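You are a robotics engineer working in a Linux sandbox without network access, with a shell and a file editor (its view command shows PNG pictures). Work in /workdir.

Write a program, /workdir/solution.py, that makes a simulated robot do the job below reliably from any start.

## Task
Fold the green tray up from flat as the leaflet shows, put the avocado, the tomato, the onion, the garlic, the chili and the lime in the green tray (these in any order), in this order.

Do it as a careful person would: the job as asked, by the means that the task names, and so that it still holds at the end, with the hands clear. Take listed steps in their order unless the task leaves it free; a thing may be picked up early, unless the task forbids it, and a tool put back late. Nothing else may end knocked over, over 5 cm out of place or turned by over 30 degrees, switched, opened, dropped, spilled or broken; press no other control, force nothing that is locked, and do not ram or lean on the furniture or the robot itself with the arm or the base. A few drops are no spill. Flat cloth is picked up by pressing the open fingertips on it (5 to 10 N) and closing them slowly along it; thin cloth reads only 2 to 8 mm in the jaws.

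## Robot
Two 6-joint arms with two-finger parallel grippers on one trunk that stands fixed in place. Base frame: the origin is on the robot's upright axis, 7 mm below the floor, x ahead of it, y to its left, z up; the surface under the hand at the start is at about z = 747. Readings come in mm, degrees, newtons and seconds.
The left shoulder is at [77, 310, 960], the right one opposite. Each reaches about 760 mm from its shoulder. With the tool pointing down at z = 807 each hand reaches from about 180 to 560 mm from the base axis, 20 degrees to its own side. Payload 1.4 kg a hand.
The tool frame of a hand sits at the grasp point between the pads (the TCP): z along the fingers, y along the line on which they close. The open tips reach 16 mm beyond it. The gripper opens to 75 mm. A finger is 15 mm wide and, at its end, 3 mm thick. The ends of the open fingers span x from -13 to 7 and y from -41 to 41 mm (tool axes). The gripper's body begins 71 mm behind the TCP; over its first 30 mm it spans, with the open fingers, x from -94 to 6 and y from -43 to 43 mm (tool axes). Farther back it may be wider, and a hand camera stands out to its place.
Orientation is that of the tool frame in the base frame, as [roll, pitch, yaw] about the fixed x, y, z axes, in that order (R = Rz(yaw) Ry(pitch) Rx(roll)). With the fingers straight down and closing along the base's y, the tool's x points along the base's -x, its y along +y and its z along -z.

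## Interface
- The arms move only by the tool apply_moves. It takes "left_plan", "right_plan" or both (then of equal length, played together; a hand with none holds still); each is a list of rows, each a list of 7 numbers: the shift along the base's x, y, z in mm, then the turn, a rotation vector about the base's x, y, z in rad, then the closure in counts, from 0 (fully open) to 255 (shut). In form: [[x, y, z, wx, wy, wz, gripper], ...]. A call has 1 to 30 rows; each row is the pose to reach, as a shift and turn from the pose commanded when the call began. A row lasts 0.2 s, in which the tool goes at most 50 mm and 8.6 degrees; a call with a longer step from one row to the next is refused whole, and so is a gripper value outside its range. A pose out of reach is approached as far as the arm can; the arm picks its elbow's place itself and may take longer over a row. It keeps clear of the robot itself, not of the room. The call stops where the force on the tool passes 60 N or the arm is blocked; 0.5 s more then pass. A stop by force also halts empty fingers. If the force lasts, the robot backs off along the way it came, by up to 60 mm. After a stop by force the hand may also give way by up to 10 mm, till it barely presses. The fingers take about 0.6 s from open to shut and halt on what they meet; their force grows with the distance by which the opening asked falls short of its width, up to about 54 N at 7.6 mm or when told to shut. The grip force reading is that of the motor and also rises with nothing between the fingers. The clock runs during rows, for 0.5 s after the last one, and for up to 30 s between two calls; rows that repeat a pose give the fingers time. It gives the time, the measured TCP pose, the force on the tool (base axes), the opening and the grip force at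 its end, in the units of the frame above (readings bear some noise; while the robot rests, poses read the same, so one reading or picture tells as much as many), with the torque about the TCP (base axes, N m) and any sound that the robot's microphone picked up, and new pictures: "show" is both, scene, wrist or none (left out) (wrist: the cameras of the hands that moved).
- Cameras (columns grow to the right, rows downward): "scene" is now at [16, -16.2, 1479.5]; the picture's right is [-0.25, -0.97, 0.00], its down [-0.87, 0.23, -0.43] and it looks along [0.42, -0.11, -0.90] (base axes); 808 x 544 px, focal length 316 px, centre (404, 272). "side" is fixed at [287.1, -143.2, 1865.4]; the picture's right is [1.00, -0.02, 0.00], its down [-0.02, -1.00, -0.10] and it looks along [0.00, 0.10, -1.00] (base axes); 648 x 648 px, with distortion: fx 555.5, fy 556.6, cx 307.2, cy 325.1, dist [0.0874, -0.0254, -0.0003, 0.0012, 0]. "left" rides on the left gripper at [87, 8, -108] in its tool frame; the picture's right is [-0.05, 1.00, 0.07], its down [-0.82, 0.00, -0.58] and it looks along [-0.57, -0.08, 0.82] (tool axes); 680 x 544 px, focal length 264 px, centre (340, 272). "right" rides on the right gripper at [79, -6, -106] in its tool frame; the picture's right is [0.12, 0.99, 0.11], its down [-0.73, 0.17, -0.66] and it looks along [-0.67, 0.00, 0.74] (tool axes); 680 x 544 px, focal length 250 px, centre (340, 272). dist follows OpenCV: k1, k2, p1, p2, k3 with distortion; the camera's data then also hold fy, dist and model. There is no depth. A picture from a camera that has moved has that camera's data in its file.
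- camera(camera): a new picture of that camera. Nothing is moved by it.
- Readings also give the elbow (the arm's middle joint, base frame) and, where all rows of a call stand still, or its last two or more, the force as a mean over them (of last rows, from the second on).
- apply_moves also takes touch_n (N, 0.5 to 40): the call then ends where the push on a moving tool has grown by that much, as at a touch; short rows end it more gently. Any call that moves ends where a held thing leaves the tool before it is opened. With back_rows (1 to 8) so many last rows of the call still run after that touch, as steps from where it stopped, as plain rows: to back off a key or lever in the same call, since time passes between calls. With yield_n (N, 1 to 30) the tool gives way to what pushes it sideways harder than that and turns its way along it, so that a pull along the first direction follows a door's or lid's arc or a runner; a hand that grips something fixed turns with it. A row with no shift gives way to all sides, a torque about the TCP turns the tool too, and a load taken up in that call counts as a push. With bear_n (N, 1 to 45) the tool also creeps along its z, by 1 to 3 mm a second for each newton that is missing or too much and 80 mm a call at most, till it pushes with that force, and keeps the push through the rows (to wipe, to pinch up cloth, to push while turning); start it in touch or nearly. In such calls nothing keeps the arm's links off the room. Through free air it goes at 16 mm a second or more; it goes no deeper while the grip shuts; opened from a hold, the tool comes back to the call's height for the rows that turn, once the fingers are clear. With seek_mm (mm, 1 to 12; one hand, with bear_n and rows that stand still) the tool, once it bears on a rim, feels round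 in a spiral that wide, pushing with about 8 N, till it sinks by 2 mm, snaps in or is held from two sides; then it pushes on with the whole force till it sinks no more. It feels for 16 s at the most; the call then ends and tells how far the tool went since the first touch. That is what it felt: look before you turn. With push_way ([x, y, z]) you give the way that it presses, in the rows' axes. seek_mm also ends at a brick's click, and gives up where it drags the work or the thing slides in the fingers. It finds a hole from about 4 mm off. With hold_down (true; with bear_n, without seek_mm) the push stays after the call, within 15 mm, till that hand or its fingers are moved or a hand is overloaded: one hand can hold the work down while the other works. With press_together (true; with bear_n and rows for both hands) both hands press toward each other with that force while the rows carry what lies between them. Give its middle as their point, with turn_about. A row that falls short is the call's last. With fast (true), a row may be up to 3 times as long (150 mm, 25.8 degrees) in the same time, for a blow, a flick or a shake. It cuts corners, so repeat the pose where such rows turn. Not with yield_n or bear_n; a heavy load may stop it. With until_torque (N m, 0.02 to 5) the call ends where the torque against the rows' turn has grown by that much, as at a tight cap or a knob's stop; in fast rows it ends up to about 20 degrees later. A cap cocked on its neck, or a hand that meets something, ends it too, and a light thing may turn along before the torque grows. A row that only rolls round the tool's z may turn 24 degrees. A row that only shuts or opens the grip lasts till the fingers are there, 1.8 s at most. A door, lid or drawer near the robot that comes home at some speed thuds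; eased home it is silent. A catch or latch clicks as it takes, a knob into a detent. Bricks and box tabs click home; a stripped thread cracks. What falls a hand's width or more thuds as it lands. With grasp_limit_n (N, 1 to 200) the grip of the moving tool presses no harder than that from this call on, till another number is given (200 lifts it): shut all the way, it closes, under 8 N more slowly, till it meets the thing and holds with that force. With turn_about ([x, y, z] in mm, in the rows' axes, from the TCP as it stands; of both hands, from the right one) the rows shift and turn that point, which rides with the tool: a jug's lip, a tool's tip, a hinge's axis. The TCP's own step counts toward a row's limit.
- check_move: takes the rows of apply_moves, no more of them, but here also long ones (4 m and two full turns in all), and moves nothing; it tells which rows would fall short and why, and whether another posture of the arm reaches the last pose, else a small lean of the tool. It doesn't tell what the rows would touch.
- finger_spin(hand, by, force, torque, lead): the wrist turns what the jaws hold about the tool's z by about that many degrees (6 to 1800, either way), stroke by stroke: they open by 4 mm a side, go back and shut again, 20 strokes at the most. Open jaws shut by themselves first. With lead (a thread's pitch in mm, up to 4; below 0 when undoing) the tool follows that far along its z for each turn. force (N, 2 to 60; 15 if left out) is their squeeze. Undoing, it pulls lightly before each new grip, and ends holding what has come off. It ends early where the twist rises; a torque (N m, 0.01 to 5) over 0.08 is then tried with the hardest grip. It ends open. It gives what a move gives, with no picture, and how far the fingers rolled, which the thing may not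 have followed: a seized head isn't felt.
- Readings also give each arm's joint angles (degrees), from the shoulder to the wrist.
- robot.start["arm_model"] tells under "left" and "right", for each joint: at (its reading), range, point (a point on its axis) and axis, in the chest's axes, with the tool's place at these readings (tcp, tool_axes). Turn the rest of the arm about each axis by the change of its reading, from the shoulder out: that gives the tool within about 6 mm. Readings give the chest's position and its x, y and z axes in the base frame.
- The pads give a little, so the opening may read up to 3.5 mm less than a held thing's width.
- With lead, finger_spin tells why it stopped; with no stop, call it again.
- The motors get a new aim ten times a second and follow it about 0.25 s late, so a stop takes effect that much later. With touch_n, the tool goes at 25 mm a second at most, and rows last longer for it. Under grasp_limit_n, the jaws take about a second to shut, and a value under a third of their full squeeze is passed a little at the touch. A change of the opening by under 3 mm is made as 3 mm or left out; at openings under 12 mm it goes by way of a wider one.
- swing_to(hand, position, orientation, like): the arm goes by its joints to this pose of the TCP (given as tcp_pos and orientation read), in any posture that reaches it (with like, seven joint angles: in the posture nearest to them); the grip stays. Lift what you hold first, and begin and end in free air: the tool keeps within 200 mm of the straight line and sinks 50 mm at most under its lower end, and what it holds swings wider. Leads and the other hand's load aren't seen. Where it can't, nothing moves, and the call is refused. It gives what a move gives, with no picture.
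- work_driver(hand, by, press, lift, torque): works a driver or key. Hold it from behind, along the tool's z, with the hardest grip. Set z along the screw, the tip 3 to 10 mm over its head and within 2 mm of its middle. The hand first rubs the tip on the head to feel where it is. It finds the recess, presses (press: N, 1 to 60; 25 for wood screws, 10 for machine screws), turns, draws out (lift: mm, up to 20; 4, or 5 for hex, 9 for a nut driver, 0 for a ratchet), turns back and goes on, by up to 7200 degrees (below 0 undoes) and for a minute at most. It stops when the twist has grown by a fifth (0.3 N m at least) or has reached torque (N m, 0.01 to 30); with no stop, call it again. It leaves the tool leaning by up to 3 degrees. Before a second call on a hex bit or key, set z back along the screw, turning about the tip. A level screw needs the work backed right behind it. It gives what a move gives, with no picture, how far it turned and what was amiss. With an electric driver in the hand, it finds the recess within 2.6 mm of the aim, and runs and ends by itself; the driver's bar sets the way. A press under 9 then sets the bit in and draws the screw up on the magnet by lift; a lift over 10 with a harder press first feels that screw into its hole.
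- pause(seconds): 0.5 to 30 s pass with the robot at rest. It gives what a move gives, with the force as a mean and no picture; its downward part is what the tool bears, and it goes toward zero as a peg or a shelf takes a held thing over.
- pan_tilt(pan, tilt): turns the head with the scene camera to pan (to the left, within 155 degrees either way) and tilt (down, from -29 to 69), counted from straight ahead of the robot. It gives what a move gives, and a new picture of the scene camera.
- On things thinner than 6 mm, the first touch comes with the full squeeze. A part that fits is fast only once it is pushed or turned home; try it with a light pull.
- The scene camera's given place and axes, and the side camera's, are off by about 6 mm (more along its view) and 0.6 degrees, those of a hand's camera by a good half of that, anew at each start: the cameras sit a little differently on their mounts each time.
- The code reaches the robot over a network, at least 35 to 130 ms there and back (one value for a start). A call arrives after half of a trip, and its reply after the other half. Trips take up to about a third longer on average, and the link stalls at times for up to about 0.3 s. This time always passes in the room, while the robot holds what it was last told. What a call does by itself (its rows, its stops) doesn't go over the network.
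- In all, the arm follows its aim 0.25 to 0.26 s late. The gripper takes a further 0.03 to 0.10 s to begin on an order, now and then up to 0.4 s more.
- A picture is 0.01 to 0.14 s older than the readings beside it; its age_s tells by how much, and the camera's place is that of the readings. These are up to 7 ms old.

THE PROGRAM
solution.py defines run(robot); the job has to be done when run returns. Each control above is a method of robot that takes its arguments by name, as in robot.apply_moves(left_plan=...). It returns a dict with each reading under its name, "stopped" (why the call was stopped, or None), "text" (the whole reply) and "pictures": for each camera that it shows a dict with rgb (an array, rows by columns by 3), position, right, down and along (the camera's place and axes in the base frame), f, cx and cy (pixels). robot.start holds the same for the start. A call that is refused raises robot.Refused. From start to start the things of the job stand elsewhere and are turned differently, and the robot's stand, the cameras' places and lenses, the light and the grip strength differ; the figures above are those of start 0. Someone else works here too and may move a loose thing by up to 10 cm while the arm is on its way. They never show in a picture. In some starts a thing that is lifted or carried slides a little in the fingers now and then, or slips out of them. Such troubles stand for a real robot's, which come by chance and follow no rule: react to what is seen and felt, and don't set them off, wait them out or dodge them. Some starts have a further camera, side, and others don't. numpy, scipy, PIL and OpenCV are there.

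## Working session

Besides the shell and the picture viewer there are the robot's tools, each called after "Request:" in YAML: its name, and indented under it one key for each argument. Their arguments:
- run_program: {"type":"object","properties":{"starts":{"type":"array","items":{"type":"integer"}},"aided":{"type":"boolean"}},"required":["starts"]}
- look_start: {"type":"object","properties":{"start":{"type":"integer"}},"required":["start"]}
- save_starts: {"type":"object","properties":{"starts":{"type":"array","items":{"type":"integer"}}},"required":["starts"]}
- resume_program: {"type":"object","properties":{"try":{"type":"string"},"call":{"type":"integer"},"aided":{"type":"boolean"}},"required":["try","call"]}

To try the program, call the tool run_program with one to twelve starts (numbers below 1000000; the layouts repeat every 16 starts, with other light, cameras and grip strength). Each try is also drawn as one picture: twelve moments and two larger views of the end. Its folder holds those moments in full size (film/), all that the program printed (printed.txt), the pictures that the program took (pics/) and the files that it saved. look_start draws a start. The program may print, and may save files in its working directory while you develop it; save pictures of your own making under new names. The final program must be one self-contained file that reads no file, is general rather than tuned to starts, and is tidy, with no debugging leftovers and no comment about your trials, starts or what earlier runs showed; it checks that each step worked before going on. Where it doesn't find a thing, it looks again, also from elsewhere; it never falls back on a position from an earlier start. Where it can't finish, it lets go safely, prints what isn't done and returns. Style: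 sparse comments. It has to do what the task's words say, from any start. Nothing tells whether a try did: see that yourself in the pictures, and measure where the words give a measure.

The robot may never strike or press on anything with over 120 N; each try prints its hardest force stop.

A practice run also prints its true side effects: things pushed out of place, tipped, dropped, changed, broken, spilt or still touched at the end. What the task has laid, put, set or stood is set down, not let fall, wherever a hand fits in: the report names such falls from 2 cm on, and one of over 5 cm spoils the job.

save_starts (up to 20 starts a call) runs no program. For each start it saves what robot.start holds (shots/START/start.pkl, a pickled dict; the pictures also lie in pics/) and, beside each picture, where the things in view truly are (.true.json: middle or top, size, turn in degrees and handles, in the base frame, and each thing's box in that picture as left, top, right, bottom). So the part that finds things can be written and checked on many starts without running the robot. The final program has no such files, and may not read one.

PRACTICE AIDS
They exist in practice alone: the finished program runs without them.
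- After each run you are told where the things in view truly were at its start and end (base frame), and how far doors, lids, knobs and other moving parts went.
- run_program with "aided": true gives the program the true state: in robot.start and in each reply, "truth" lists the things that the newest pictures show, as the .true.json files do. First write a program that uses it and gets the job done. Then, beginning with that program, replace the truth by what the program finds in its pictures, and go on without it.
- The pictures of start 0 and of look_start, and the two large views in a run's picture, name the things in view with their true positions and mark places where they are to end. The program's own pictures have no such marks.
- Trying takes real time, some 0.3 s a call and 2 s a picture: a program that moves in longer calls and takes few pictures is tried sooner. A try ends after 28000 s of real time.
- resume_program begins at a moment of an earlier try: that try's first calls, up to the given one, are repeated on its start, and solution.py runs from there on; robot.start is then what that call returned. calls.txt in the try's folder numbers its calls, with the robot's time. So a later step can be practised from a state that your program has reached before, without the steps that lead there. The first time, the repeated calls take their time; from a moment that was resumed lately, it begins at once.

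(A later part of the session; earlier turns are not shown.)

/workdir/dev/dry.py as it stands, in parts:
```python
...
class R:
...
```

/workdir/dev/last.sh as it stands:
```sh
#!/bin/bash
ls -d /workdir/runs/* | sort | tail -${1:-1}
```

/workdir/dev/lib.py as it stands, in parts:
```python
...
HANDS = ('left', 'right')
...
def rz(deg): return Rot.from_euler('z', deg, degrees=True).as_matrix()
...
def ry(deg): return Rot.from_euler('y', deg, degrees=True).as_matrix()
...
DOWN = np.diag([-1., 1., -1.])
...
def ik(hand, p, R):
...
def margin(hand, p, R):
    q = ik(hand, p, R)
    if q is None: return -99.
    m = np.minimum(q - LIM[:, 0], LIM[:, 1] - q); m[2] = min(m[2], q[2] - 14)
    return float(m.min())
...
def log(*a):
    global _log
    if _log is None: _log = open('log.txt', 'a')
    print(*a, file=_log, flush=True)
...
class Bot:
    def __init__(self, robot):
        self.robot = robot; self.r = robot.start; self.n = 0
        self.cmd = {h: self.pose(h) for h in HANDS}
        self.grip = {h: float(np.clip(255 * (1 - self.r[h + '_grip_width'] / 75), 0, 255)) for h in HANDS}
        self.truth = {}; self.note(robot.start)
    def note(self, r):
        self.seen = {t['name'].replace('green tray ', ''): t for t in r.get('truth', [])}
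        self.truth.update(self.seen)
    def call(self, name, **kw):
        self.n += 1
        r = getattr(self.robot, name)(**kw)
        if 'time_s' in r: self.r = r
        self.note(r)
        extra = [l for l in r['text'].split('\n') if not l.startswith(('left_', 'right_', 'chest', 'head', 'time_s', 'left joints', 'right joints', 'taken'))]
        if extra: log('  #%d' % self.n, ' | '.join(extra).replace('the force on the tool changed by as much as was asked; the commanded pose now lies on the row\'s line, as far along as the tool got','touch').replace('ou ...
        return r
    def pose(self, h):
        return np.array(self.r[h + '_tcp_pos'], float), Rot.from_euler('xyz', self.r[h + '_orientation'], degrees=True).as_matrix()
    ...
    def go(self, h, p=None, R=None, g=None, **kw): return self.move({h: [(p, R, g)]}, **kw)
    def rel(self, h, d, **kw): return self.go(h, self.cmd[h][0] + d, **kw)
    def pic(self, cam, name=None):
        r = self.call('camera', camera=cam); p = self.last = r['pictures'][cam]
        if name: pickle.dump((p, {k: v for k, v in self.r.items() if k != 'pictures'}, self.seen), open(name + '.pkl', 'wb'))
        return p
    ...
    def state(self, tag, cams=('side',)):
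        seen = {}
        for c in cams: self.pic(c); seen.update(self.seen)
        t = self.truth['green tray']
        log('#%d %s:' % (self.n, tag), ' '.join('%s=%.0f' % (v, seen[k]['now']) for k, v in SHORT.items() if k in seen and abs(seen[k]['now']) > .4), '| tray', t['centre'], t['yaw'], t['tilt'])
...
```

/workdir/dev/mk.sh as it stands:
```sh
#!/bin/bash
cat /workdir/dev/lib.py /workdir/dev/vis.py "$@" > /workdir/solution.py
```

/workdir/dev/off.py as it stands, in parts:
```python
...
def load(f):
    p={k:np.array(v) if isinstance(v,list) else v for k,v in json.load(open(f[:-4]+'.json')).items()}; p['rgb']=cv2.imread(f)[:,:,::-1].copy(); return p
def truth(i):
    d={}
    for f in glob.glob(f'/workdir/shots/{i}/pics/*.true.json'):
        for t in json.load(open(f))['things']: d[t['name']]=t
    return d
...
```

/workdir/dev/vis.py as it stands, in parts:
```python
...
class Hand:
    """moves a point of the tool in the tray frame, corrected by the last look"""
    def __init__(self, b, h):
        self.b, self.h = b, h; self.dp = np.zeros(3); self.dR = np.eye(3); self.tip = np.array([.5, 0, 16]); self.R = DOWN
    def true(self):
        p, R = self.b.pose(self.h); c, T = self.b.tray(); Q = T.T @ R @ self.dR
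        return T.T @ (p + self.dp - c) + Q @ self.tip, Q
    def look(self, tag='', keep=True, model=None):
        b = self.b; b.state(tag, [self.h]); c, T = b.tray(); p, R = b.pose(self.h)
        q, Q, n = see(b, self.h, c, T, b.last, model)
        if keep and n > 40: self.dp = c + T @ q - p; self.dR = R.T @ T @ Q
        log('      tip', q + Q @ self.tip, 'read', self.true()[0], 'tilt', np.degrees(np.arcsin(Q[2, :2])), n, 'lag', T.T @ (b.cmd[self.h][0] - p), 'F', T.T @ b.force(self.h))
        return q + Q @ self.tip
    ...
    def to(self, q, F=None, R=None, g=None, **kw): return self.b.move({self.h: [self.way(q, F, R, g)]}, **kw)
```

```bash
cd /workdir; cat $(dev/last.sh)/log.txt | cut -c1-150
```

```text
#4 :  | tray [370.0, -15.0, 748.0] -85.0 0
      tip [112.6 -54.8  59.9] read [112.6 -54.8  59.9] tilt [-1.3 -0.1] 256 lag [ 0.6 -0.3  0.3] F [-5.3 -2.2 -0.7]
#6 :  | tray [370.0, -15.0, 748.0] -85.0 0
      tip [106.3 -61.4  10.6] read [106.3 -61.4  10.6] tilt [-0.2  2.2] 161 lag [1.  0.4 0. ] F [-6.8 -2.6  0.6]
#9 down:  | tray [370.0, -15.0, 748.0] -85.0 0
      tip [108.1 -60.2   3.2] read [108.1 -60.2   3.2] tilt [-0.2  2.1] 161 lag [ 0.1  0.2 -3.4] F [-4.1 -2.2  5.9]
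#12 squeeze:  | tray [372.0, -14.0, 748.0] -85.0 0
      tip [ 85.9 -60.7   2.9] read [ 81.1 -62.5  -7.2] tilt [0.2 2.4] 166 lag [ 16.3  21.1 -36.1] F [ 3.4  2.4 45.3]
      w 68.0 25.3 M [-0.15, 1.45, -0.12]
#14 roll 20: B=8 | tray [369.0, -14.0, 748.0] -86.0 0
      tip [ 63.2 -59.8  -4.3] read [ 61.  -62.7 -13.4] tilt [ -0.8 -16.9] 138 lag [-22.9   5.8 -22.3] F [-1.3  0.2 29.2]
      w 40.0 0.1 M [-0.04, 0.34, 0.09]
#18 back: B=8 | tray [377.0, -16.0, 748.0] -84.0 0
      tip [ 77.6 -60.1   2.8] read [ 74.6 -61.   -4.6] tilt [ 0.5 -1.4] 177 lag [ 11.6  16.2 -26.4] F [ 0.5  1.3 31.4]
      w 74.5 0.0 M [-0.13, 0.96, -0.11]
#21 squeeze: B=8 | tray [377.0, -16.0, 748.0] -84.0 0
      tip [ 76.4 -60.3   3. ] read [ 72.8 -61.2  -6.6] tilt [ 0.3 -1.2] 170 lag [ 11.8  18.7 -30.6] F [-0.1  0.8 39. ]
      w 59.2 26.3 M [-0.09, 1.04, -0.07]
#23 roll 35: B=12 | tray [375.0, -16.0, 748.0] -84.0 0
      tip [ 69.2 -58.8  -9.8] read [ 67.9 -60.1 -17.1] tilt [ -2.5 -32.7] 91 lag [-62.5  -9.3 -33.6] F [ 6.4 -0.9 17.7]
      w 29.5 0.0 M [-0.03, -0.06, 0.07]
#27 back: B=12 | tray [374.0, -16.0, 748.0] -84.0 0
      tip [ 83.5 -59.6   2.8] read [ 79.2 -60.6  -6. ] tilt [ 0.4 -2.6] 174 lag [  7.4  15.7 -25.5] F [-1.5  0.2 30.6]
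      w 74.5 0.0 M [-0.17, 0.97, -0.02]
#30 squeeze: B=12 | tray [374.0, -16.0, 748.0] -84.0 0
      tip [ 79.  -59.5   3. ] read [ 75.1 -60.7  -6.7] tilt [ 0.5 -1.7] 170 lag [  9.8  18.1 -30.4] F [-1.8  0.2 37.6]
      w 53.2 26.1 M [-0.14, 0.86, 0.02]
#32 roll 35: B=46 | tray [368.0, -15.0, 748.0] -84.0 0
      tip [ 78.5 -57.8  -8.8] read [ 81.2 -60.4 -10.4] tilt [ -2.  -34.5] 103 lag [-71.5 -11.4 -40.6] F [ 9.7 -0.5 20.3]
      w 47.5 23.0 M [-0.14, 0.19, 0.14]
#36 back: B=20 | tray [368.0, -15.0, 748.0] -84.0 0
      tip [ 86.7 -58.8   4.8] read [ 80.5 -60.9  -6. ] tilt [ 0.4 -3.3] 163 lag [  6.2  15.9 -25.1] F [-0.8  0.4 32. ]
      w 74.5 0.0 M [-0.11, 0.94, -0.05]
#39 squeeze: B=20 | tray [368.0, -15.0, 748.0] -84.0 0
      tip [ 79.6 -58.6   3.2] read [ 74.8 -61.1  -6.7] tilt [ 0.3 -1.6] 165 lag [ 10.1  18.3 -29.7] F [ 0.2  1.1 38.7]
      w 50.0 25.2 M [-0.06, 0.91, -0.06]
#41 roll 25: B=48 | tray [368.0, -15.0, 748.0] -84.0 0
      tip [ 82.4 -57.8  -4.4] read [ 79.4 -60.3  -9.5] tilt [ -1.  -25.9] 115 lag [-58.5  -2.5 -31.4] F [ 5.3 -2.5 24.1]
      w 46.5 26.9 M [-0.09, 0.35, 0.12]
#45 back: B=22 | tray [368.0, -15.0, 748.0] -84.0 0
      tip [ 87.9 -57.5   5.4] read [ 81.4 -59.6  -5.9] tilt [ 0.3 -3.4] 163 lag [  5.4  14.6 -25.3] F [ 0.8  0.7 30.9]
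      w 74.5 0.1 M [0.01, 1.02, -0.03]
#48 squeeze: B=22 | tray [368.0, -15.0, 748.0] -84.0 0
      tip [ 80.  -57.6   3.1] read [ 74.8 -59.6  -6.9] tilt [-0.1 -1.5] 166 lag [ 10.   16.9 -29.4] F [-0.6  0.1 37.8]
      w 48.8 24.8 M [0.15, 0.81, -0.01]
#51 open: B=31 | tray [365.0, -16.0, 748.0] -84.0 0
      tip [ 86.8 -57.8  15.4] read [ 83.1 -58.1  11.2] tilt [ 0.2 -2.7] 161 lag [-7.4 -1.7 -2.9] F [5.  3.2 4.6]
      w 34.2 12.4 M [-0.14, 0.17, -0.11]
```

```bash
cd /workdir; cat > dev/e15.py <<'EOF'
def run(robot):
    b=Bot(robot); b.pic('side')
    H=Hand(b,'right'); y=-60; R0=rz(90)@DOWN
    W=lambda: b.r['right_grip_width']
    def lk(t):
        H.tip=np.array([0.5,W()/2+2,16]); H.look(t+' w %.1f %.0f'%(W(),b.r['right_gripper_force']),False)
    def press(P,a,**kw):
        H.tip=np.array([0.5,W()/2+2,16]); H.to(H.true()[0],(0,0,-P),R=ry(-a)@R0,**kw)
    b.rel('right',[0,0,30])
    H.tip=np.array([0.5,0,16]); xm=108
    H.look(); H.to([xm,y,20],R=ry(2.3)@R0); H.look(); H.to([xm,y,-1],step=4); s=H.look('down')
    H.tip=np.array([0.5,25,16]); H.to(H.true()[0],(0,0,-42),step=5)
    b.go('right',g=255,grasp_limit_n=20); lk('squeeze')
    for a in (8,16,22,28,34,40,46,52):
        press(42,a,step=8,turn=4); lk('roll %d'%a)
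        if W()<42: break
    b.go('right',g=0); lk('open')
EOF
dev/mk.sh dev/e15.py; python3 dev/dry.py 0
```

```text
dry ok; ['!! margin right -1.7355050546748743']
```

Request:
resume_program:
  try: "022_start0"
  call: 18
  aided: true

```text
start 0: the program crashed; ended at 30 s after 7 calls; force stops 0; side effects: kit tray is still touched; picture: runs/023_start0/film.png
truly, at the start (base frame, mm): green tray middle [370.0, -15.0, 748.0], turned -85.0 degrees; avocado middle [597.0, 242.0, 775.0], turned 74.0 degrees; green tray inside top [374.0, -14.0, 750.0], turned -85.0 degrees; tomato middle [350.0, -342.0, 767.0], turned -90.0 degrees; onion middle [455.0, -477.0, 772.0], turned -125.0 degrees; garlic middle [223.0, -307.0, 768.0], turned -151.0 degrees; chili middle [387.0, 342.0, 758.0], turned -102.0 degrees; lime middle [492.0, 311.0, 770.0], turned 25.0 degrees; green tray right front ear middle [272.0, -192.0, 748.0], turned to 0.0 degrees (shut 90.0, open 0.0); green tray right outer wall middle [383.0, -174.0, 748.0], turned to 0.0 degrees (shut 90.0, open 0.0); green tray right wall top middle [385.0, -204.0, 748.0], turned to 0.0 degrees (shut 90.0, open 0.0); green tray front wall middle [257.0, -24.0, 748.0], turned to 0.0 degrees (shut 90.0, open 0.0); green tray right inner wall middle [388.0, -233.0, 748.0], turned to 0.0 degrees (shut 90.0, open 0.0); green tray left inner wall middle [352.0, 204.0, 748.0], turned to 0.0 degrees (shut 90.0, open 0.0); green tray right back ear middle [495.0, -174.0, 748.0], turned to 0.0 degrees (shut 90.0, open 0.0); green tray left wall top middle [354.0, 175.0, 748.0], turned to 0.0 degrees (shut 90.0, open 0.0)
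truly, at the end (base frame, mm): green tray middle [377.0, -16.0, 748.0], turned -84.0 degrees; avocado middle [597.0, 242.0, 775.0], turned 74.0 degrees; green tray inside top [381.0, -15.0, 750.0], turned -84.0 degrees; tomato middle [350.0, -342.0, 767.0], turned -90.0 degrees; onion middle [455.0, -477.0, 772.0], turned -125.0 degrees; garlic middle [223.0, -307.0, 768.0], turned -151.0 degrees; chili middle [387.0, 342.0, 758.0], turned -102.0 degrees; lime middle [492.0, 311.0, 770.0], turned 25.0 degrees; green tray back wall middle [489.0, -4.0, 752.0], turned to 8.0 degrees (shut 90.0, open 0.0); green tray right back ear middle [506.0, -172.0, 752.0], turned to 0.0 degrees (shut 90.0, open 0.0); green tray right outer wall middle [395.0, -175.0, 748.0], turned to 0.0 degrees (shut 90.0, open 0.0); leaflet middle [654.0, -95.0, 880.0], turned -89.0 degrees; green tray right wall top middle [398.0, -205.0, 748.0], turned to -0.0 degrees (shut 90.0, open 0.0); green tray right inner wall middle [401.0, -234.0, 748.0], turned to -0.0 degrees (shut 90.0, open 0.0); green tray left back ear middle [469.0, 164.0, 752.0], turned to 0.1 degrees (shut 90.0, open 0.0); green tray front wall middle [265.0, -28.0, 748.0], turned to 0.0 degrees (shut 90.0, open 0.0)
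truly, parts that move: green tray right front ear turns from 90 (shut) to 0 (open) degrees: 0 at the start, 0 to 0 on the way, 0 at the end; green tray right outer wall turns from 90 (shut) to 0 (open) degrees: 0 at the start, 0 to 0.1 on the way, 0 at the end; green tray right wall top turns from 90 (shut) to 0 (open) degrees: 0 at the start, 0 to 0 on the way, -0 at the end; green tray front wall turns from 90 (shut) to 0 (open) degrees: 0 at the start, 0 to 0 on the way, 0 at the end; green tray right inner wall turns from 90 (shut) to 0 (open) degrees: 0 at the start, 0 to 0 on the way, -0 at the end; green tray left inner wall turns from 90 (shut) to 0 (open) degrees: 0 at the start, 0 to 0 on the way, 0 at the end; green tray right back ear turns from 90 (shut) to 0 (open) degrees: 0 at the start, 0 to 0 on the way, 0 at the end; green tray left wall top turns from 90 (shut) to 0 (open) degrees: 0 at the start, 0 to 0 on the way, 0 at the end
Traceback (most recent call last):
  File "solution.py", line 250, in run
    H.tip=np.array([0.5,25,16]); H.to(H.true()[0],(0,0,-42),step=5)
                                 ~~~~^^^^^^^^^^^^^^^^^^^^^^^^^^^^^^
  File "solution.py", line 238, in to
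    def to(self, q, F=None, R=None, g=None, **kw): return self.b.move({self.h: [self.way(q, F, R, g)]}, **kw)
                                                                                ~~~~~~~~^^^^^^^^^^^^
  File "solution.py", line 236, in way
    if F is not None: p, R = loaded(self.h, p, R, P, T @ np.array(F, float))
                             ~~~~~~^^^^^^^^^^^^^^^^^^^^^^^^^^^^^^^^^^^^^^^^^
  File "solution.py", line 55, in loaded
    return fk(hand, q + np.degrees(jac(hand, q, point)[:3].T @ F / KJ))[:2]
                                   ~~~^^^^^^^^^^^^^^^^
  File "solution.py", line 50, in jac
    p, R, P, A = fk(hand, q)
                 ~~^^^^^^^^^
  File "solution.py", line 42, in fk
    a = -s * np.radians(q[0]); u = np.array([np.cos(a), np.sin(a), 0]); n = np.array([-u[1], u[0], 0]); up = np.array([0, 0, 1.])
                        ~^^^
TypeError: 'NoneType' object is not subscriptable
```

```bash
cd /workdir; cat $(dev/last.sh)/log.txt | cut -c1-150
```

```text
#3 : B=8 | tray [377.0, -16.0, 748.0] -84.0 0
      tip [117.2 -61.    4.1] read [117.2 -61.    4.1] tilt [-0.5 -0.8] 178 lag [-4.  -3.9 21.1] F [-1.4 -1.4  7. ]
#5 : B=8 | tray [377.0, -16.0, 748.0] -84.0 0
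      tip [117.4 -60.4   3.3] read [117.4 -60.4   3.3] tilt [-1.1  1.2] 178 lag [-5.6 -1.8 15.9] F [ 3.7 -0.3 11.8]
#7 down: B=8 | tray [377.0, -16.0, 748.0] -84.0 0
      tip [117.3 -60.2   3.9] read [117.3 -60.2   3.9] tilt [-0.4 -0.1] 176 lag [-7.5  2.9  1.2] F [ 2.7 -1.  29.2]
```

```bash
cd /workdir; tail -n 9 runs/023_start0/calls.txt | cut -c1-200; python3 - <<'EOF'
s=open('/workdir/dev/lib.py').read()
s=s.replace("""        self.truth = {}; self.note(robot.start)
""","""        self.truth = {}; self.note(robot.start); self.corr = {}
        import glob
        for f in sorted(glob.glob('/workdir/runs/*/state.pk'))[::-1] if self.r['time_s'] else []:
            with open(f, 'rb') as fh:
                try:
                    while True:
                        k, st = pickle.load(fh)
                        if k == self.key(): self.cmd, self.grip, self.truth, self.corr = st; log('resumed', f); return
                except EOFError: pass
    def key(self): return (round(self.r['time_s']), [round(v) for h in HANDS for v in self.r[h + '_tcp_pos']])
""")
s=s.replace("""        self.n += 1
""","""        self.n += 1
        with open('state.pk', 'ab') as f: pickle.dump((self.key(), (self.cmd, self.grip, self.truth, self.corr)), f)
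""")
open('/workdir/dev/lib.py','w').write(s)
s=open('/workdir/dev/vis.py').read()
s=s.replace("self.R = DOWN\n","self.R = DOWN\n        if h in b.corr: self.dp, self.dR = b.corr[h]\n")
s=s.replace("self.dR = R.T @ T @ Q\n","self.dR = R.T @ T @ Q; b.corr[self.h] = self.dp, self.dR\n")
open('/workdir/dev/vis.py','w').write(s)
s=open('/workdir/dev/e15.py').read()
s=s.replace("b.rel('right',[0,0,30])","b.rel('right',[-10,-15,80]); b.cmd['right']=b.pose('right')").replace("y=-60","y=-70")
open('/workdir/dev/e15.py','w').write(s)
EOF
dev/mk.sh dev/e15.py; python3 dev/dry.py 0
```

```text
17 26.0 s apply_moves
18 26.1 s camera
19 26.2 s camera
20 27.0 s apply_moves
21 27.1 s camera
22 28.0 s apply_moves
23 28.1 s camera
24 29.9 s apply_moves
25 30.0 s camera
dry ok; ['!! margin right -13.927697794791612', '!! margin right -9.210560615547124']
```

Request:
resume_program:
  try: "022_start0"
  call: 18
  aided: true

```text
start 0: the program ran to its end; ended at 46 s after 18 calls; force stops 1, the hardest at 64 N; side effects: kit tray is still touched; picture: runs/024_start0/film.png
truly, at the start (base frame, mm): green tray middle [370.0, -15.0, 748.0], turned -85.0 degrees; avocado middle [597.0, 242.0, 775.0], turned 74.0 degrees; green tray inside top [374.0, -14.0, 750.0], turned -85.0 degrees; tomato middle [350.0, -342.0, 767.0], turned -90.0 degrees; onion middle [455.0, -477.0, 772.0], turned -125.0 degrees; garlic middle [223.0, -307.0, 768.0], turned -151.0 degrees; chili middle [387.0, 342.0, 758.0], turned -102.0 degrees; lime middle [492.0, 311.0, 770.0], turned 25.0 degrees; green tray right front ear middle [272.0, -192.0, 748.0], turned to 0.0 degrees (shut 90.0, open 0.0); green tray right outer wall middle [383.0, -174.0, 748.0], turned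 to 0.0 degrees (shut 90.0, open 0.0); green tray right wall top middle [385.0, -204.0, 748.0], turned to 0.0 degrees (shut 90.0, open 0.0); green tray front wall middle [257.0, -24.0, 748.0], turned to 0.0 degrees (shut 90.0, open 0.0); green tray right inner wall middle [388.0, -233.0, 748.0], turned to 0.0 degrees (shut 90.0, open 0.0); green tray left inner wall middle [352.0, 204.0, 748.0], turned to 0.0 degrees (shut 90.0, open 0.0); green tray right back ear middle [495.0, -174.0, 748.0], turned to 0.0 degrees (shut 90.0, open 0.0); green tray left wall top middle [354.0, 175.0, 748.0], turned to 0.0 degrees (shut 90.0, open 0.0)
truly, at the end (base frame, mm): green tray middle [357.0, -22.0, 748.0], turned -89.0 degrees; avocado middle [597.0, 242.0, 775.0], turned 74.0 degrees; green tray inside top [361.0, -22.0, 750.0], turned -89.0 degrees; tomato middle [350.0, -342.0, 767.0], turned -90.0 degrees; onion middle [455.0, -477.0, 772.0], turned -125.0 degrees; garlic middle [223.0, -307.0, 768.0], turned -151.0 degrees; chili middle [387.0, 342.0, 758.0], turned -102.0 degrees; lime middle [492.0, 311.0, 770.0], turned 25.0 degrees; green tray back wall middle [469.0, -21.0, 754.0], turned to 12.5 degrees (shut 90.0, open 0.0); green tray right back ear middle [470.0, -190.0, 754.0], turned to 0.0 degrees (shut 90.0, open 0.0); green tray right outer wall middle [359.0, -182.0, 748.0], turned to 0.0 degrees (shut 90.0, open 0.0); green tray right wall top middle [359.0, -212.0, 748.0], turned to -0.0 degrees (shut 90.0, open 0.0); green tray right inner wall middle [360.0, -242.0, 748.0], turned to -0.0 degrees (shut 90.0, open 0.0); leaflet middle [654.0, -95.0, 880.0], turned -89.0 degrees; green tray front wall middle [243.0, -24.0, 748.0], turned to 0.1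 degrees (shut 90.0, open 0.0); green tray right front ear middle [247.0, -193.0, 748.0], turned to 0.0 degrees (shut 90.0, open 0.0)
truly, parts that move: green tray right front ear turns from 90 (shut) to 0 (open) degrees: 0 at the start, 0 to 0 on the way, 0 at the end; green tray right outer wall turns from 90 (shut) to 0 (open) degrees: 0 at the start, 0 to 0 on the way, 0 at the end; green tray right wall top turns from 90 (shut) to 0 (open) degrees: 0 at the start, 0 to 0 on the way, -0 at the end; green tray front wall turns from 90 (shut) to 0 (open) degrees: 0 at the start, 0 to 0.1 on the way, 0.1 at the end; green tray right inner wall turns from 90 (shut) to 0 (open) degrees: 0 at the start, 0 to 0 on the way, -0 at the end; green tray left inner wall turns from 90 (shut) to 0 (open) degrees: 0 at the start, 0 to 0 on the way, 0 at the end; green tray right back ear turns from 90 (shut) to 0 (open) degrees: 0 at the start, 0 to 0 on the way, 0 at the end; green tray left wall top turns from 90 (shut) to 0 (open) degrees: 0 at the start, 0 to 0 on the way, 0 at the end
```

```bash
cd /workdir; cat $(dev/last.sh)/log.txt | cut -c1-150
```

```text
#3 : B=8 | tray [377.0, -16.0, 748.0] -84.0 0
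      tip [114.8 -58.7  45.2] read [114.8 -58.7  45.2] tilt [-3.8 -2.1] 211 lag [0. 0. 0.] F [ 2.5  0.7 -0.7]
#5 : B=8 | tray [377.0, -16.0, 748.0] -84.0 0
      tip [107.2 -66.9  24.1] read [107.2 -66.9  24.1] tilt [-0.7  1.8] 178 lag [ 0.7 -1.1 -3.3] F [-0.5 -0.1  1. ]
#7 down: B=8 | tray [377.0, -16.0, 748.0] -84.0 0
      tip [106.2 -70.6   2. ] read [106.2 -70.6   2. ] tilt [-0.4  2.1] 161 lag [ 1.  -0.8 -2.8] F [2.4 0.8 4.4]
#10 squeeze w 69.8 16: B=8 | tray [377.0, -16.0, 748.0] -84.0 0
      tip [ 68.9 -69.3  -3. ] read [ 61.7 -71.2  -8.3] tilt [-0.   4.6] 151 lag [ 21.5  21.9 -37.1] F [-0.8  0.5 44. ]
#12 roll 8 w 68.2 17: B=25 | tray [377.0, -16.0, 748.0] -84.0 0
      tip [ 64.8 -69.8   0.8] read [ 60.1 -73.2 -13.1] tilt [ 0.1 -9.7] 179 lag [ -7.7  16.  -38.7] F [-5.   0.  54.1]
  #13 stops so far: 1, the hardest at 64 N | stopped in row 4 (right hand): the force on the tool passed its limit at 64 N (the readings are from afte
#14 roll 16 w 66.5 0: B=12 | tray [374.0, -16.0, 748.0] -84.0 0
      tip [ 73.1 -74.9   0.5] read [ 74.6 -76.7  -4.2] tilt [  1.5 -19.2] 175 lag [-13.7  18.4 -53.5] F [-2.1  0.6 16.9]
  #15 stops so far: 1, the hardest at 64 N
#16 roll 22 w 39.2 0: B=12 | tray [358.0, -22.0, 748.0] -89.0 0
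      tip [ 73.1 -75.5   0.8] read [ 75.3 -77.3  -2.8] tilt [  0.9 -22.9] 146 lag [-17.7  11.1 -46.3] F [1.5 2.1 4.7]
  #17 stops so far: 1, the hardest at 64 N
#18 open w 74.5 0: B=12 | tray [357.0, -22.0, 748.0] -89.0 0
      tip [ 72.  -76.4   0.4] read [ 71.7 -77.4  -4.6] tilt [  1.3 -25.9] 187 lag [-27.9   9.8 -52.8] F [3.4 0.8 5.8]
```

```bash
cd /workdir; cat > dev/e16.py <<'EOF'
def run(robot):
    b=Bot(robot); b.pic('side')
    H=Hand(b,'right'); y=-70; R0=rz(90)@DOWN
    W=lambda: b.r['right_grip_width']
    def lk(t): H.look(t+' w %.1f %.0f'%(W(),b.r['right_gripper_force']),False)
    b.rel('right',[-10,-15,80]); b.cmd['right']=b.pose('right')
    H.to([20,0,30],R=R0); H.look(); H.to([20,0,2],step=5); H.to([20,0,2],(0,0,-12)); H.to([-25,0,2],(-4,0,-12),step=8); lk('drag')
    b.rel('right',[10,0,50])
    be=30
    H.tip=np.array([0.5,-15,16])
    H.to([150,y,45],R=ry(be)@R0,g=153); H.look(); H.to([140,y,20]);  H.to([127,y,4],step=5); lk('in')
    H.tip=np.array([0.5,0,16])
    def arc(t,r=22,d=0): return np.array([86.5+r*np.cos(np.radians(t)),y,1.5+r*np.sin(np.radians(t))-d])
    H.to(arc(55),g=255,step=5,grasp_limit_n=200); lk('pliers')
    H.to(arc(90,22,2),R=R0,turn=4); lk('90')
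    H.to(arc(70),R=ry(20)@R0,turn=4); H.to(arc(70),g=153); lk('free')
    H.to([88,y,12],R=ry(15)@R0); H.to(arc(75,10),g=255); lk('grip')
    for t in (90,110,125,140):
        H.to(arc(t,10,2),R=ry(90-t)@R0,turn=4); lk(str(t))
        H.to(arc(t-35,10),R=ry(125-t)@R0,turn=4); b.go('right',g=153); lk('free')
        b.go('right',g=255)
    b.go('right',g=153)
EOF
dev/mk.sh dev/e16.py; python3 dev/dry.py 0
```

```text
dry ok; ['!! margin right -13.927697794791612', '!! margin right -8.269384699718998', '!! margin right -99.0', '!! margin right -99.0', '!! margin right -99.0', '!! margin right -99.0', '!! margin right -99.0', '!! margin right -99.0', '!! margin right -99.0', '!! margin right -99.0', '!! margin right -99.0', '!! margin right -99.0', '!! margin right -99.0', '!! margin right -99.0', '!! margin right -99.0', '!! margin right -99.0', '!! margin right -99.0', '!! margin right -99.0']
```

Request:
resume_program:
  try: "022_start0"
  call: 45
  aided: true

```text
start 0: the program ran to its end; ended at 123 s after 49 calls; force stops 0; side effects: the hand isn't clear of kit tray; picture: runs/025_start0/film.png
truly, at the start (base frame, mm): green tray middle [370.0, -15.0, 748.0], turned -85.0 degrees; avocado middle [597.0, 242.0, 775.0], turned 74.0 degrees; green tray inside top [374.0, -14.0, 750.0], turned -85.0 degrees; tomato middle [350.0, -342.0, 767.0], turned -90.0 degrees; onion middle [455.0, -477.0, 772.0], turned -125.0 degrees; garlic middle [223.0, -307.0, 768.0], turned -151.0 degrees; chili middle [387.0, 342.0, 758.0], turned -102.0 degrees; lime middle [492.0, 311.0, 770.0], turned 25.0 degrees; green tray right front ear middle [272.0, -192.0, 748.0], turned to 0.0 degrees (shut 90.0, open 0.0); green tray right outer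 wall middle [383.0, -174.0, 748.0], turned to 0.0 degrees (shut 90.0, open 0.0); green tray right wall top middle [385.0, -204.0, 748.0], turned to 0.0 degrees (shut 90.0, open 0.0); green tray front wall middle [257.0, -24.0, 748.0], turned to 0.0 degrees (shut 90.0, open 0.0); green tray right inner wall middle [388.0, -233.0, 748.0], turned to 0.0 degrees (shut 90.0, open 0.0); green tray left inner wall middle [352.0, 204.0, 748.0], turned to 0.0 degrees (shut 90.0, open 0.0); green tray right back ear middle [495.0, -174.0, 748.0], turned to 0.0 degrees (shut 90.0, open 0.0); green tray left wall top middle [354.0, 175.0, 748.0], turned to 0.0 degrees (shut 90.0, open 0.0)
truly, at the end (base frame, mm): green tray middle [341.0, -16.0, 748.0], turned -88.0 degrees; avocado middle [597.0, 242.0, 775.0], turned 74.0 degrees; green tray inside top [345.0, -15.0, 750.0], turned -88.0 degrees; tomato middle [350.0, -342.0, 767.0], turned -90.0 degrees; onion middle [455.0, -477.0, 772.0], turned -125.0 degrees; garlic middle [223.0, -307.0, 768.0], turned -151.0 degrees; chili middle [387.0, 342.0, 758.0], turned -102.0 degrees; lime middle [492.0, 311.0, 770.0], turned 25.0 degrees; green tray back wall middle [453.0, -11.0, 756.0], turned to 17.0 degrees (shut 90.0, open 0.0); green tray right back ear middle [458.0, -180.0, 756.0], turned to -0.0 degrees (shut 90.0, open 0.0); green tray right outer wall middle [347.0, -175.0, 748.0], turned to 0.0 degrees (shut 90.0, open 0.0); green tray right wall top middle [348.0, -205.0, 748.0], turned to -0.0 degrees (shut 90.0, open 0.0); green tray right inner wall middle [350.0, -235.0, 748.0], turned to -0.0 degrees (shut 90.0, open 0.0); green tray front wall middle [228.0, -20.0, 748.0], turned to 0.0 degrees (shut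 90.0, open 0.0); green tray right front ear middle [236.0, -189.0, 748.0], turned to 0.0 degrees (shut 90.0, open 0.0); leaflet middle [654.0, -95.0, 880.0], turned -89.0 degrees
truly, parts that move: green tray right front ear turns from 90 (shut) to 0 (open) degrees: 0 at the start, 0 to 0 on the way, 0 at the end; green tray right outer wall turns from 90 (shut) to 0 (open) degrees: 0 at the start, 0 to 0.2 on the way, 0 at the end; green tray right wall top turns from 90 (shut) to 0 (open) degrees: 0 at the start, 0 to 0 on the way, -0 at the end; green tray front wall turns from 90 (shut) to 0 (open) degrees: 0 at the start, 0 to 0 on the way, 0 at the end; green tray right inner wall turns from 90 (shut) to 0 (open) degrees: 0 at the start, 0 to 0 on the way, -0 at the end; green tray left inner wall turns from 90 (shut) to 0 (open) degrees: 0 at the start, 0 to 0 on the way, 0 at the end; green tray right back ear turns from 90 (shut) to 0 (open) degrees: 0 at the start, 0 to 0.1 on the way, -0 at the end; green tray left wall top turns from 90 (shut) to 0 (open) degrees: 0 at the start, 0 to 0 on the way, 0 at the end
```

```bash
cd /workdir; cat $(dev/last.sh)/log.txt | cut -c1-150
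```

```text
#4 : B=22 | tray [368.0, -15.0, 748.0] -84.0 0
      tip [14.4 14.2 23.2] read [14.4 14.2 23.2] tilt [-2.1 -1.5] 148 lag [ 1.6 -0.9  0.8] F [ 3.2  2.8 -1. ]
#8 drag w 74.0 0: B=22 | tray [331.0, -21.0, 748.0] -84.0 0
      tip [ 16.7 -10.   -2.8] read [12.1  3.1 -2.6] tilt [-1.1  0.4] 106 lag [-17.9  -0.6  -5.8] F [ 6.2  1.7 11.8]
  !! margin right -99.0
  #10 right hand OOR: row 3 (row 3: joint 4 at its end (1 is at the shoulder); short by 7.0 mm and 1.0 degrees)
#11 : B=22 | tray [330.0, -21.0, 748.0] -84.0 0
      tip [ 87.3 -42.4  44.2] read [ 87.3 -42.4  44.2] tilt [-0.6 16.1] 195 lag [0. 0. 0.] F [2.6 2.7 0.7]
  !! margin right -99.0
  #12 right hand OOR: row 1 (row 1: joint 4 at its end (1 is at the shoulder); short by 21.0 mm and 5.0 degrees)
  !! margin right -99.0
  #13 right hand OOR: row 1 (row 1: joint 4 at its end (1 is at the shoulder); short by 4.0 mm and 1.0 degrees)
#14 in w 29.5 0: B=22 | tray [330.0, -21.0, 748.0] -84.0 0
      tip [ 86.5 -43.   40.7] read [ 87.2 -44.4  40.7] tilt [-0.9 16.1] 195 lag [0. 0. 0.] F [ 1.9  1.  -0.2]
  !! margin right -99.0
  #15 right hand OOR: row 1 (row 1: joint 4 at its end (1 is at the shoulder); short by 3.0 mm and 1.0 degrees)
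#16 pliers w 0.0 42: B=22 | tray [330.0, -21.0, 748.0] -84.0 0
      tip [ 72.2 -44.   45.5] read [ 73.1 -45.4  44.6] tilt [-0.7 16.3] 248 lag [0. 0. 0.] F [-2.1  0.2 -0.2]
#18 90 w 0.0 42: B=22 | tray [330.0, -21.0, 748.0] -84.0 0
      tip [ 80.8 -69.8  22.9] read [ 86.  -69.7  19.5] tilt [-0.2  0.3] 181 lag [ 0.4 -0.2  2. ] F [ 3.1  2.2 -0.9]
  !! margin right -99.0
  #19 right hand OOR: row 5 (row 5: joint 4 at its end (1 is at the shoulder); short by 3.0 mm and 3.0 degrees)
  !! margin right -99.0
  #20 right hand OOR: row 1 (row 1: joint 4 at its end (1 is at the shoulder); short by 4.0 mm and 3.0 degrees)
#21 free w 30.0 0: B=22 | tray [330.0, -21.0, 748.0] -84.0 0
      tip [ 93.5 -70.6  25.3] read [ 91.8 -70.6  20.8] tilt [-0.  15.9] 165 lag [0. 0. 0.] F [-2.   0.  -0.2]
#24 grip w 0.0 42: B=17 | tray [330.0, -21.0, 748.0] -84.0 0
      tip [ 88.7 -71.3  12.8] read [ 89.1 -71.   10.2] tilt [ 0.2 14.4] 184 lag [0.9 0.9 1. ] F [ 2.1  0.8 -0.1]
#26 90 w 0.0 42: B=17 | tray [330.0, -21.0, 748.0] -84.0 0
      tip [ 80.7 -69.   12.2] read [ 85.7 -70.2   8.9] tilt [-0.3  0.4] 182 lag [0.7 0.4 0.6] F [ 3.6  1.4 -0.9]
  !! margin right -99.0
  #27 right hand OOR: row 6 (row 6: joint 4 at its end (1 is at the shoulder); short by 4.0 mm and 5.0 degrees)
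  !! margin right -0.09171252580350142
#29 free w 30.0 0: B=17 | tray [340.0, -15.0, 748.0] -88.0 0
      tip [ 76.3 -72.4  13.1] read [ 77.1 -71.9  11.1] tilt [ 0.2 18.5] 161 lag [ 4.3  1.8 -1.9] F [2.5 1.9 0.9]
  !! margin right -0.09171252580350142
#32 110 w 0.0 42: B=17 | tray [340.0, -15.0, 748.0] -88.0 0
      tip [ 74.6 -69.    9.9] read [ 82.1 -69.3   7.4] tilt [ -0.2 -18.3] 162 lag [ 0.9 -0.6  1.5] F [2.3 1.6 0. ]
#35 free w 30.0 0: B=16 | tray [341.0, -16.0, 748.0] -88.0 0
      tip [ 86.  -71.   14.4] read [ 86.7 -69.5  12. ] tilt [ 0.  14.8] 165 lag [ 1.3  0.6 -0.8] F [-3.1 -1.6  1.2]
#38 125 w 0.0 42: B=17 | tray [341.0, -16.0, 748.0] -88.0 0
      tip [ 73.  -71.6   8.7] read [ 80.6 -69.9   5.8] tilt [ -0.8 -31.7] 104 lag [0.  0.1 1.9] F [ 0.9  0.4 -0.8]
#41 free w 30.0 0: B=17 | tray [341.0, -16.0, 748.0] -88.0 0
      tip [ 81.4 -69.6  14.7] read [ 86.7 -70.4  11. ] tilt [-0.1 -0.1] 160 lag [-0.2  0.4  0.5] F [-2.7 -1.3  0.4]
#44 140 w 0.0 42: B=17 | tray [341.0, -16.0, 748.0] -88.0 0
      tip [ 71.3 -70.3   9.5] read [ 78.7 -68.7   5.3] tilt [ -1.1 -45.5] 84 lag [ 0.1 -1.2  0.6] F [0.9 0.2 0.9]
#47 free w 30.0 0: B=17 | tray [341.0, -16.0, 748.0] -88.0 0
      tip [ 75.7 -69.8  13.4] read [ 83.3 -70.9  10.4] tilt [ -0.3 -14.1] 151 lag [0.6 1.  0.8] F [ 0.2  0.3 -0.1]
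```

```bash
cd /workdir; cat > dev/e17.py <<'EOF'
def run(robot):
    b=Bot(robot); b.pic('side')
    H=Hand(b,'right'); y=-70; R0=rz(90)@DOWN
    W=lambda: b.r['right_grip_width']
    def lk(t):
        H.tip=np.array([0.5,W()/2+2,16]); H.look(t+' w %.1f %.0f'%(W(),b.r['right_gripper_force']),False)
    b.rel('right',[10,0,60])
    H.tip=np.array([0.5,39.5,16])
    H.to([78,y,40],R=R0,g=0); H.look(); H.to([78,y,12]); H.to([78,y,2],step=4); s=H.look('down')
    for a in (45,40,20,35,50):
        H.tip=np.array([0.5,30,16]); H.to(s,(0,0,-5),g=255,grasp_limit_n=30); lk('squeeze')
        H.to(s,(0,0,-25))
        H.to(s,(0,0,-30),R=ry(-a/2)@R0,step=8,turn=4);  H.tip=np.array([0.5,W()/2+2,16])
        H.to(s,(0,0,-30),R=ry(-a)@R0,step=8,turn=4); lk('roll %d'%a)
        H.to(s,(0,0,-10),R=ry(-a+25)@R0,step=8,turn=4)
        H.to(s+[0,0,3]); b.go('right',g=0); lk('free')
        H.tip=np.array([0.5,39.5,16]); H.to([78,y,8],R=R0); s=np.array([80,y,3.])
        if b.truth['back wall']['now']>55: break
    H.tip=np.array([0.5,0,16])
    def arc(t,r=8,d=0): return np.array([86.5+r*np.cos(np.radians(t)),y,1.5+r*np.sin(np.radians(t))-d])
    def lk(t): H.look(t+' w %.1f %.0f'%(W(),b.r['right_gripper_force']),False)
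    H.to(arc(90),g=255,grasp_limit_n=200,step=4)
    for t in (90,110,125,140):
        H.to(arc(t,8,2),R=ry(90-t)@R0,turn=4); lk(str(t))
        H.to(arc(max(t-35,85)),R=ry(90-max(t-35,85))@R0,turn=4); b.go('right',g=0); lk('free')
        b.go('right',g=255)
    b.go('right',g=0)
EOF
dev/mk.sh dev/e17.py; python3 dev/dry.py 0; head -n 55 runs/025_start0/calls.txt | tail -n 4
```

```text
dry ok; ['!! margin right -10.147722318794138', '!! margin right -5.86560148149664']
52 80.6 s apply_moves
53 80.7 s camera
54 81.7 s apply_moves
55 83.1 s apply_moves
```

Request:
resume_program:
  try: "025_start0"
  call: 53
  aided: true

```text
start 0: the program ran to its end; ended at 140 s after 55 calls; force stops 0; side effects: kit tray is still touched; kit tray front is still touched; picture: runs/026_start0/film.png
truly, at the start (base frame, mm): green tray middle [370.0, -15.0, 748.0], turned -85.0 degrees; avocado middle [597.0, 242.0, 775.0], turned 74.0 degrees; green tray inside top [374.0, -14.0, 750.0], turned -85.0 degrees; tomato middle [350.0, -342.0, 767.0], turned -90.0 degrees; onion middle [455.0, -477.0, 772.0], turned -125.0 degrees; garlic middle [223.0, -307.0, 768.0], turned -151.0 degrees; chili middle [387.0, 342.0, 758.0], turned -102.0 degrees; lime middle [492.0, 311.0, 770.0], turned 25.0 degrees; green tray right front ear middle [272.0, -192.0, 748.0], turned to 0.0 degrees (shut 90.0, open 0.0); green tray right outer wall middle [383.0, -174.0, 748.0], turned to 0.0 degrees (shut 90.0, open 0.0); green tray right wall top middle [385.0, -204.0, 748.0], turned to 0.0 degrees (shut 90.0, open 0.0); green tray front wall middle [257.0, -24.0, 748.0], turned to 0.0 degrees (shut 90.0, open 0.0); green tray right inner wall middle [388.0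, -233.0, 748.0], turned to 0.0 degrees (shut 90.0, open 0.0); green tray left inner wall middle [352.0, 204.0, 748.0], turned to 0.0 degrees (shut 90.0, open 0.0); green tray right back ear middle [495.0, -174.0, 748.0], turned to 0.0 degrees (shut 90.0, open 0.0); green tray left wall top middle [354.0, 175.0, 748.0], turned to 0.0 degrees (shut 90.0, open 0.0)
truly, at the end (base frame, mm): green tray middle [227.0, -40.0, 748.0], turned -87.0 degrees; avocado middle [597.0, 242.0, 775.0], turned 74.0 degrees; green tray inside top [231.0, -39.0, 750.0], turned -87.0 degrees; tomato middle [350.0, -342.0, 767.0], turned -90.0 degrees; onion middle [455.0, -477.0, 772.0], turned -125.0 degrees; garlic middle [223.0, -307.0, 768.0], turned -151.0 degrees; chili middle [387.0, 342.0, 758.0], turned -102.0 degrees; lime middle [492.0, 311.0, 770.0], turned 25.0 degrees; green tray back wall middle [322.0, -34.0, 774.0], turned to 71.1 degrees (shut 90.0, open 0.0); green tray right back ear middle [330.0, -203.0, 772.0], turned to -0.1 degrees (shut 90.0, open 0.0); green tray right outer wall middle [235.0, -199.0, 748.0], turned to 0.0 degrees (shut 90.0, open 0.0); green tray right wall top middle [237.0, -229.0, 748.0], turned to -0.0 degrees (shut 90.0, open 0.0); green tray right inner wall middle [238.0, -258.0, 748.0], turned to -0.0 degrees (shut 90.0, open 0.0); green tray left back ear middle [312.0, 134.0, 772.0], turned to -0.1 degrees (shut 90.0, open 0.0); green tray front wall middle [114.0, -46.0, 748.0], turned to -0.0 degrees (shut 90.0, open 0.0); green tray left outer wall middle [218.0, 120.0, 748.0], turned to 0.1 degrees (shut 90.0, open 0.0)
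truly, parts that move: green tray right front ear turns from 90 (shut) to 0 (open) degrees: 0 at the start, 0 to 0.9 on the way, 0.2 at the end; green tray right outer wall turns from 90 (shut) to 0 (open) degrees: 0 at the start, 0 to 0.6 on the way, 0 at the end; green tray right wall top turns from 90 (shut) to 0 (open) degrees: 0 at the start, 0 to 0 on the way, -0 at the end; green tray front wall turns from 90 (shut) to 0 (open) degrees: 0 at the start, -0.1 to 3 on the way, -0 at the end; green tray right inner wall turns from 90 (shut) to 0 (open) degrees: 0 at the start, 0 to 0 on the way, -0 at the end; green tray left inner wall turns from 90 (shut) to 0 (open) degrees: 0 at the start, 0 to 0 on the way, 0 at the end; green tray right back ear turns from 90 (shut) to 0 (open) degrees: 0 at the start, -0.1 to 0 on the way, -0.1 at the end; green tray left wall top turns from 90 (shut) to 0 (open) degrees: 0 at the start, 0 to 0 on the way, 0 at the end
```

```bash
cd /workdir; cat $(dev/last.sh)/log.txt | cut -c1-150
```

```text
resumed /workdir/runs/025_start0/state.pk
#4 : B=22 | tray [330.0, -21.0, 748.0] -84.0 0
      tip [ 84.9 -81.2  55.5] read [ 84.9 -81.2  55.5] tilt [-0.2 -1.7] 205 lag [2.1 1.2 0.1] F [ 3.2  1.6 -0.6]
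#7 down: B=22 | tray [330.0, -21.0, 748.0] -84.0 0
      tip [ 77.1 -73.    6.2] read [ 77.1 -73.    6.2] tilt [-0.   1.7] 167 lag [ 1.9  2.3 -9.6] F [ 3.7  2.4 13.1]
#9 squeeze w 55.0 4: B=22 | tray [330.0, -21.0, 748.0] -84.0 0
      tip [ 80.1 -72.7   5. ] read [ 81.4 -72.2   6.2] tilt [-0.4 -1. ] 166 lag [-1.7  1.7 -5.4] F [-0.6 -1.   7.2]
#13 roll 45 w 28.8 14: B=80 | tray [322.0, -21.0, 748.0] -84.0 0
      tip [ 83.3 -69.8   8.6] read [ 88.4 -74.9   5. ] tilt [ -2.9 -43.4] 81 lag [-58.8 -11.5 -44.7] F [ 5.8 -2.7 21.7]
#17 free w 74.5 0: B=39 | tray [309.0, -20.0, 748.0] -85.0 0
      tip [ 61.4 -73.   -1.2] read [ 69.9 -75.5   3.1] tilt [ -0.5 -18.5] 183 lag [-0.   1.1 -1.7] F [0.3 0.3 4. ]
#20 squeeze w 55.5 0: B=39 | tray [310.0, -20.0, 748.0] -85.0 0
      tip [ 81.8 -70.4   9.7] read [ 78.7 -70.    6.3] tilt [-0.5 -0. ] 161 lag [ 2.3  2.8 -7.9] F [ 2.9  2.4 11.1]
#24 roll 40 w 15.2 32: F=0 B=109 rf=1 Ro=1 | tray [292.0, -23.0, 748.0] -82.0 0
      tip [ 79.6 -68.   -6.8] read [ 82.  -75.3  -9.5] tilt [ -1.1 -35. ] 37 lag [-48.7  -7.4 -33.4] F [12.   7.5 27.1]
#28 free w 74.0 0: F=0 B=59 rf=1 | tray [273.0, -22.0, 748.0] -84.0 0
      tip [ 96.6 -69.9  10.7] read [ 84.8 -69.9   2.7] tilt [  0.1 -17.1] 131 lag [-10.7  -1.5  -6. ] F [2.3 0.7 3.5]
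#32 90 w 2.0 54: F=0 B=90 | tray [269.0, -25.0, 748.0] -83.0 0
      tip [ 86.2 -69.2   2.5] read [ 89.6 -71.4   9.6] tilt [-0.1  0.3] 93 lag [-2.9  1.3 -2.1] F [3.6 3.  6.3]
#35 free w 74.5 0: F=0 B=59 | tray [264.0, -26.0, 748.0] -83.0 0
      tip [ 87.8 -68.7   3.2] read [ 91.1 -70.4  10.2] tilt [-1.3  5.6] 70 lag [ 1.2  0.8 -0.8] F [0.4 0.7 0.2]
#38 110 w 2.0 54: B=108 | tray [248.0, -30.0, 749.0] -83.0 0
      tip [ 85.8 -67.1   3.6] read [ 91.5 -68.8   7.6] tilt [ -0.8 -18. ] 89 lag [ 1.5  0.8 -0.6] F [ 2.4  2.  -1. ]
#41 free w 75.0 0: F=0 B=60 | tray [243.0, -31.0, 748.0] -83.0 0
      tip [ 89.4 -68.7   8.1] read [ 90.4 -69.9   9.9] tilt [-0.7  4.8] 40 lag [ 1.8  0.4 -0.5] F [0.1 0.  0.1]
#44 125 w 2.0 54: F=2 B=122 | tray [229.0, -34.0, 751.0] -84.0 2
      tip [ 91.3 -70.8   7.6] read [ 92.4 -68.3   9.1] tilt [ -1.9 -33. ] 13 lag [-2.1  1.  -3. ] F [ 2.9 -0.1  1.8]
#47 free w 75.0 0: B=65 | tray [229.0, -35.0, 748.0] -85.0 0
      tip [102.2 -69.3  21.9] read [ 87.4 -68.4  10.6] tilt [0.4 0.2] 119 lag [ 0.5  1.  -1.1] F [-0.3 -0.6 -0.2]
  #49 right hand OOR: row 13 (row 13: the arm would meet the robot's body; short by 2.0 mm and 3.0 degrees)
#50 140 w 2.5 54: F=3 B=131 | tray [227.0, -39.0, 754.0] -86.0 4
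      tip [ 86.9 -68.9  14.3] read [ 91.1 -65.8  12.9] tilt [ -1.8 -46.1] 10 lag [0. 0. 0.] F [ 5.6 -0.2  9.7]
#53 free w 73.5 0: B=71 | tray [227.0, -40.0, 748.0] -87.0 0
      tip [124.9 -70.5  22.7] read [112.8 -66.   15.7] tilt [ -0.8 -21.7] 29 lag [-25.4  -1.5  -5.9] F [ 6.1 -1.4  8.6]
```

```bash
cd /workdir/dev; cat > /tmp/r.py <<'EOF'
import sys; sys.path.insert(0,'/workdir/dev')
from lib import *
def m(p,R,tip): return margin('right',np.array(p)-R@tip,R)
for flip in (90,-90):
  for sl in (0,):
    R0=rz(flip)@DOWN
    print('flip',flip,'BACK upright margin / front max roll (margin>3)')
    for cx in (320,350,380,410,440,470):
        row=[];row2=[]
        for y in (0,-50,-100,-150,-200,-260):
            row.append('%4.0f'%min(m([cx+108,y,740],ry(2.3)@R0,[.5,0,16]),m([cx+86,y,745],ry(-45)@R0,[.5,0,16])))
            a=[a for a in range(0,70,2) if m([cx-86,y,745],ry(a)@R0,[.5,0,16])>3]
            row2.append('%3d..%2d'%(min(a),max(a)) if a else '   -   ')
        print(cx,' '.join(row),' | ',' '.join(row2))
print(ik('right',np.array([290,-80,760]),rz(90)@DOWN), ik('right',np.array([290,-80,760]),ry(30)@rz(90)@DOWN))
EOF
python3 /tmp/r.py; python3 - <<'EOF'
import pickle
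s=pickle.load(open('/workdir/shots/0/start.pkl','rb'))
print([(j['range']) for j in s['arm_model']['right']['joints']] if 'joints' in s['arm_model']['right'] else s['arm_model']['right'].keys())
EOF
```

```text
flip 90 BACK upright margin / front max roll (margin>3)
320   23   33   39   34   26   19  |    0..44   0..50   0..54   0..56   0..60   0..62
350    5   26   34   39   32   25  |    0..38   0..44   0..48   0..52   0..54   0..56
380  -99   15   27   33   37   32  |    0..34   0..40   0..44   0..46   0..48   0..50
410  -99  -99   15   25   30   33  |    0..28   0..34   0..38   0..42   0..44   0..46
440  -99  -99  -99  -99   20   25  |    0..22   0..28   0..34   0..36   0..38   0..40
470  -99  -99  -99  -99  -99  -99  |    0..16   0..24   0..28   0..32   0..34   0..36
flip -90 BACK upright margin / front max roll (margin>3)
320  -12   -6    1    9   16   15  |     -     48..56  34..58  16..62   0..62   0..64
350   -8   -2    4   11   19   22  |     -     44..50  30..54   8..56   0..56   0..58
380   -5    0    6   13   20   29  |     -     40..46  24..48   0..50   0..52   0..52
410   -2    3    8   14   21   29  |     -     34..40  18..44   0..46   0..46   0..46
440  -99  -99   10   16   21   27  |     -     30..36  12..38   0..40   0..42   0..42
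470  -99  -99  -99  -99   13   15  |     -     26..30   4..34   0..36   0..36   0..36
[ 49.   34.7 113.5  31.8  90.  -41. ] [ 40.2  53.7  84.9  65.1  71.2 -53.8]
dict_keys(['at', 'range', 'point', 'axis', 'slides', 'tcp', 'tool_axes'])
```

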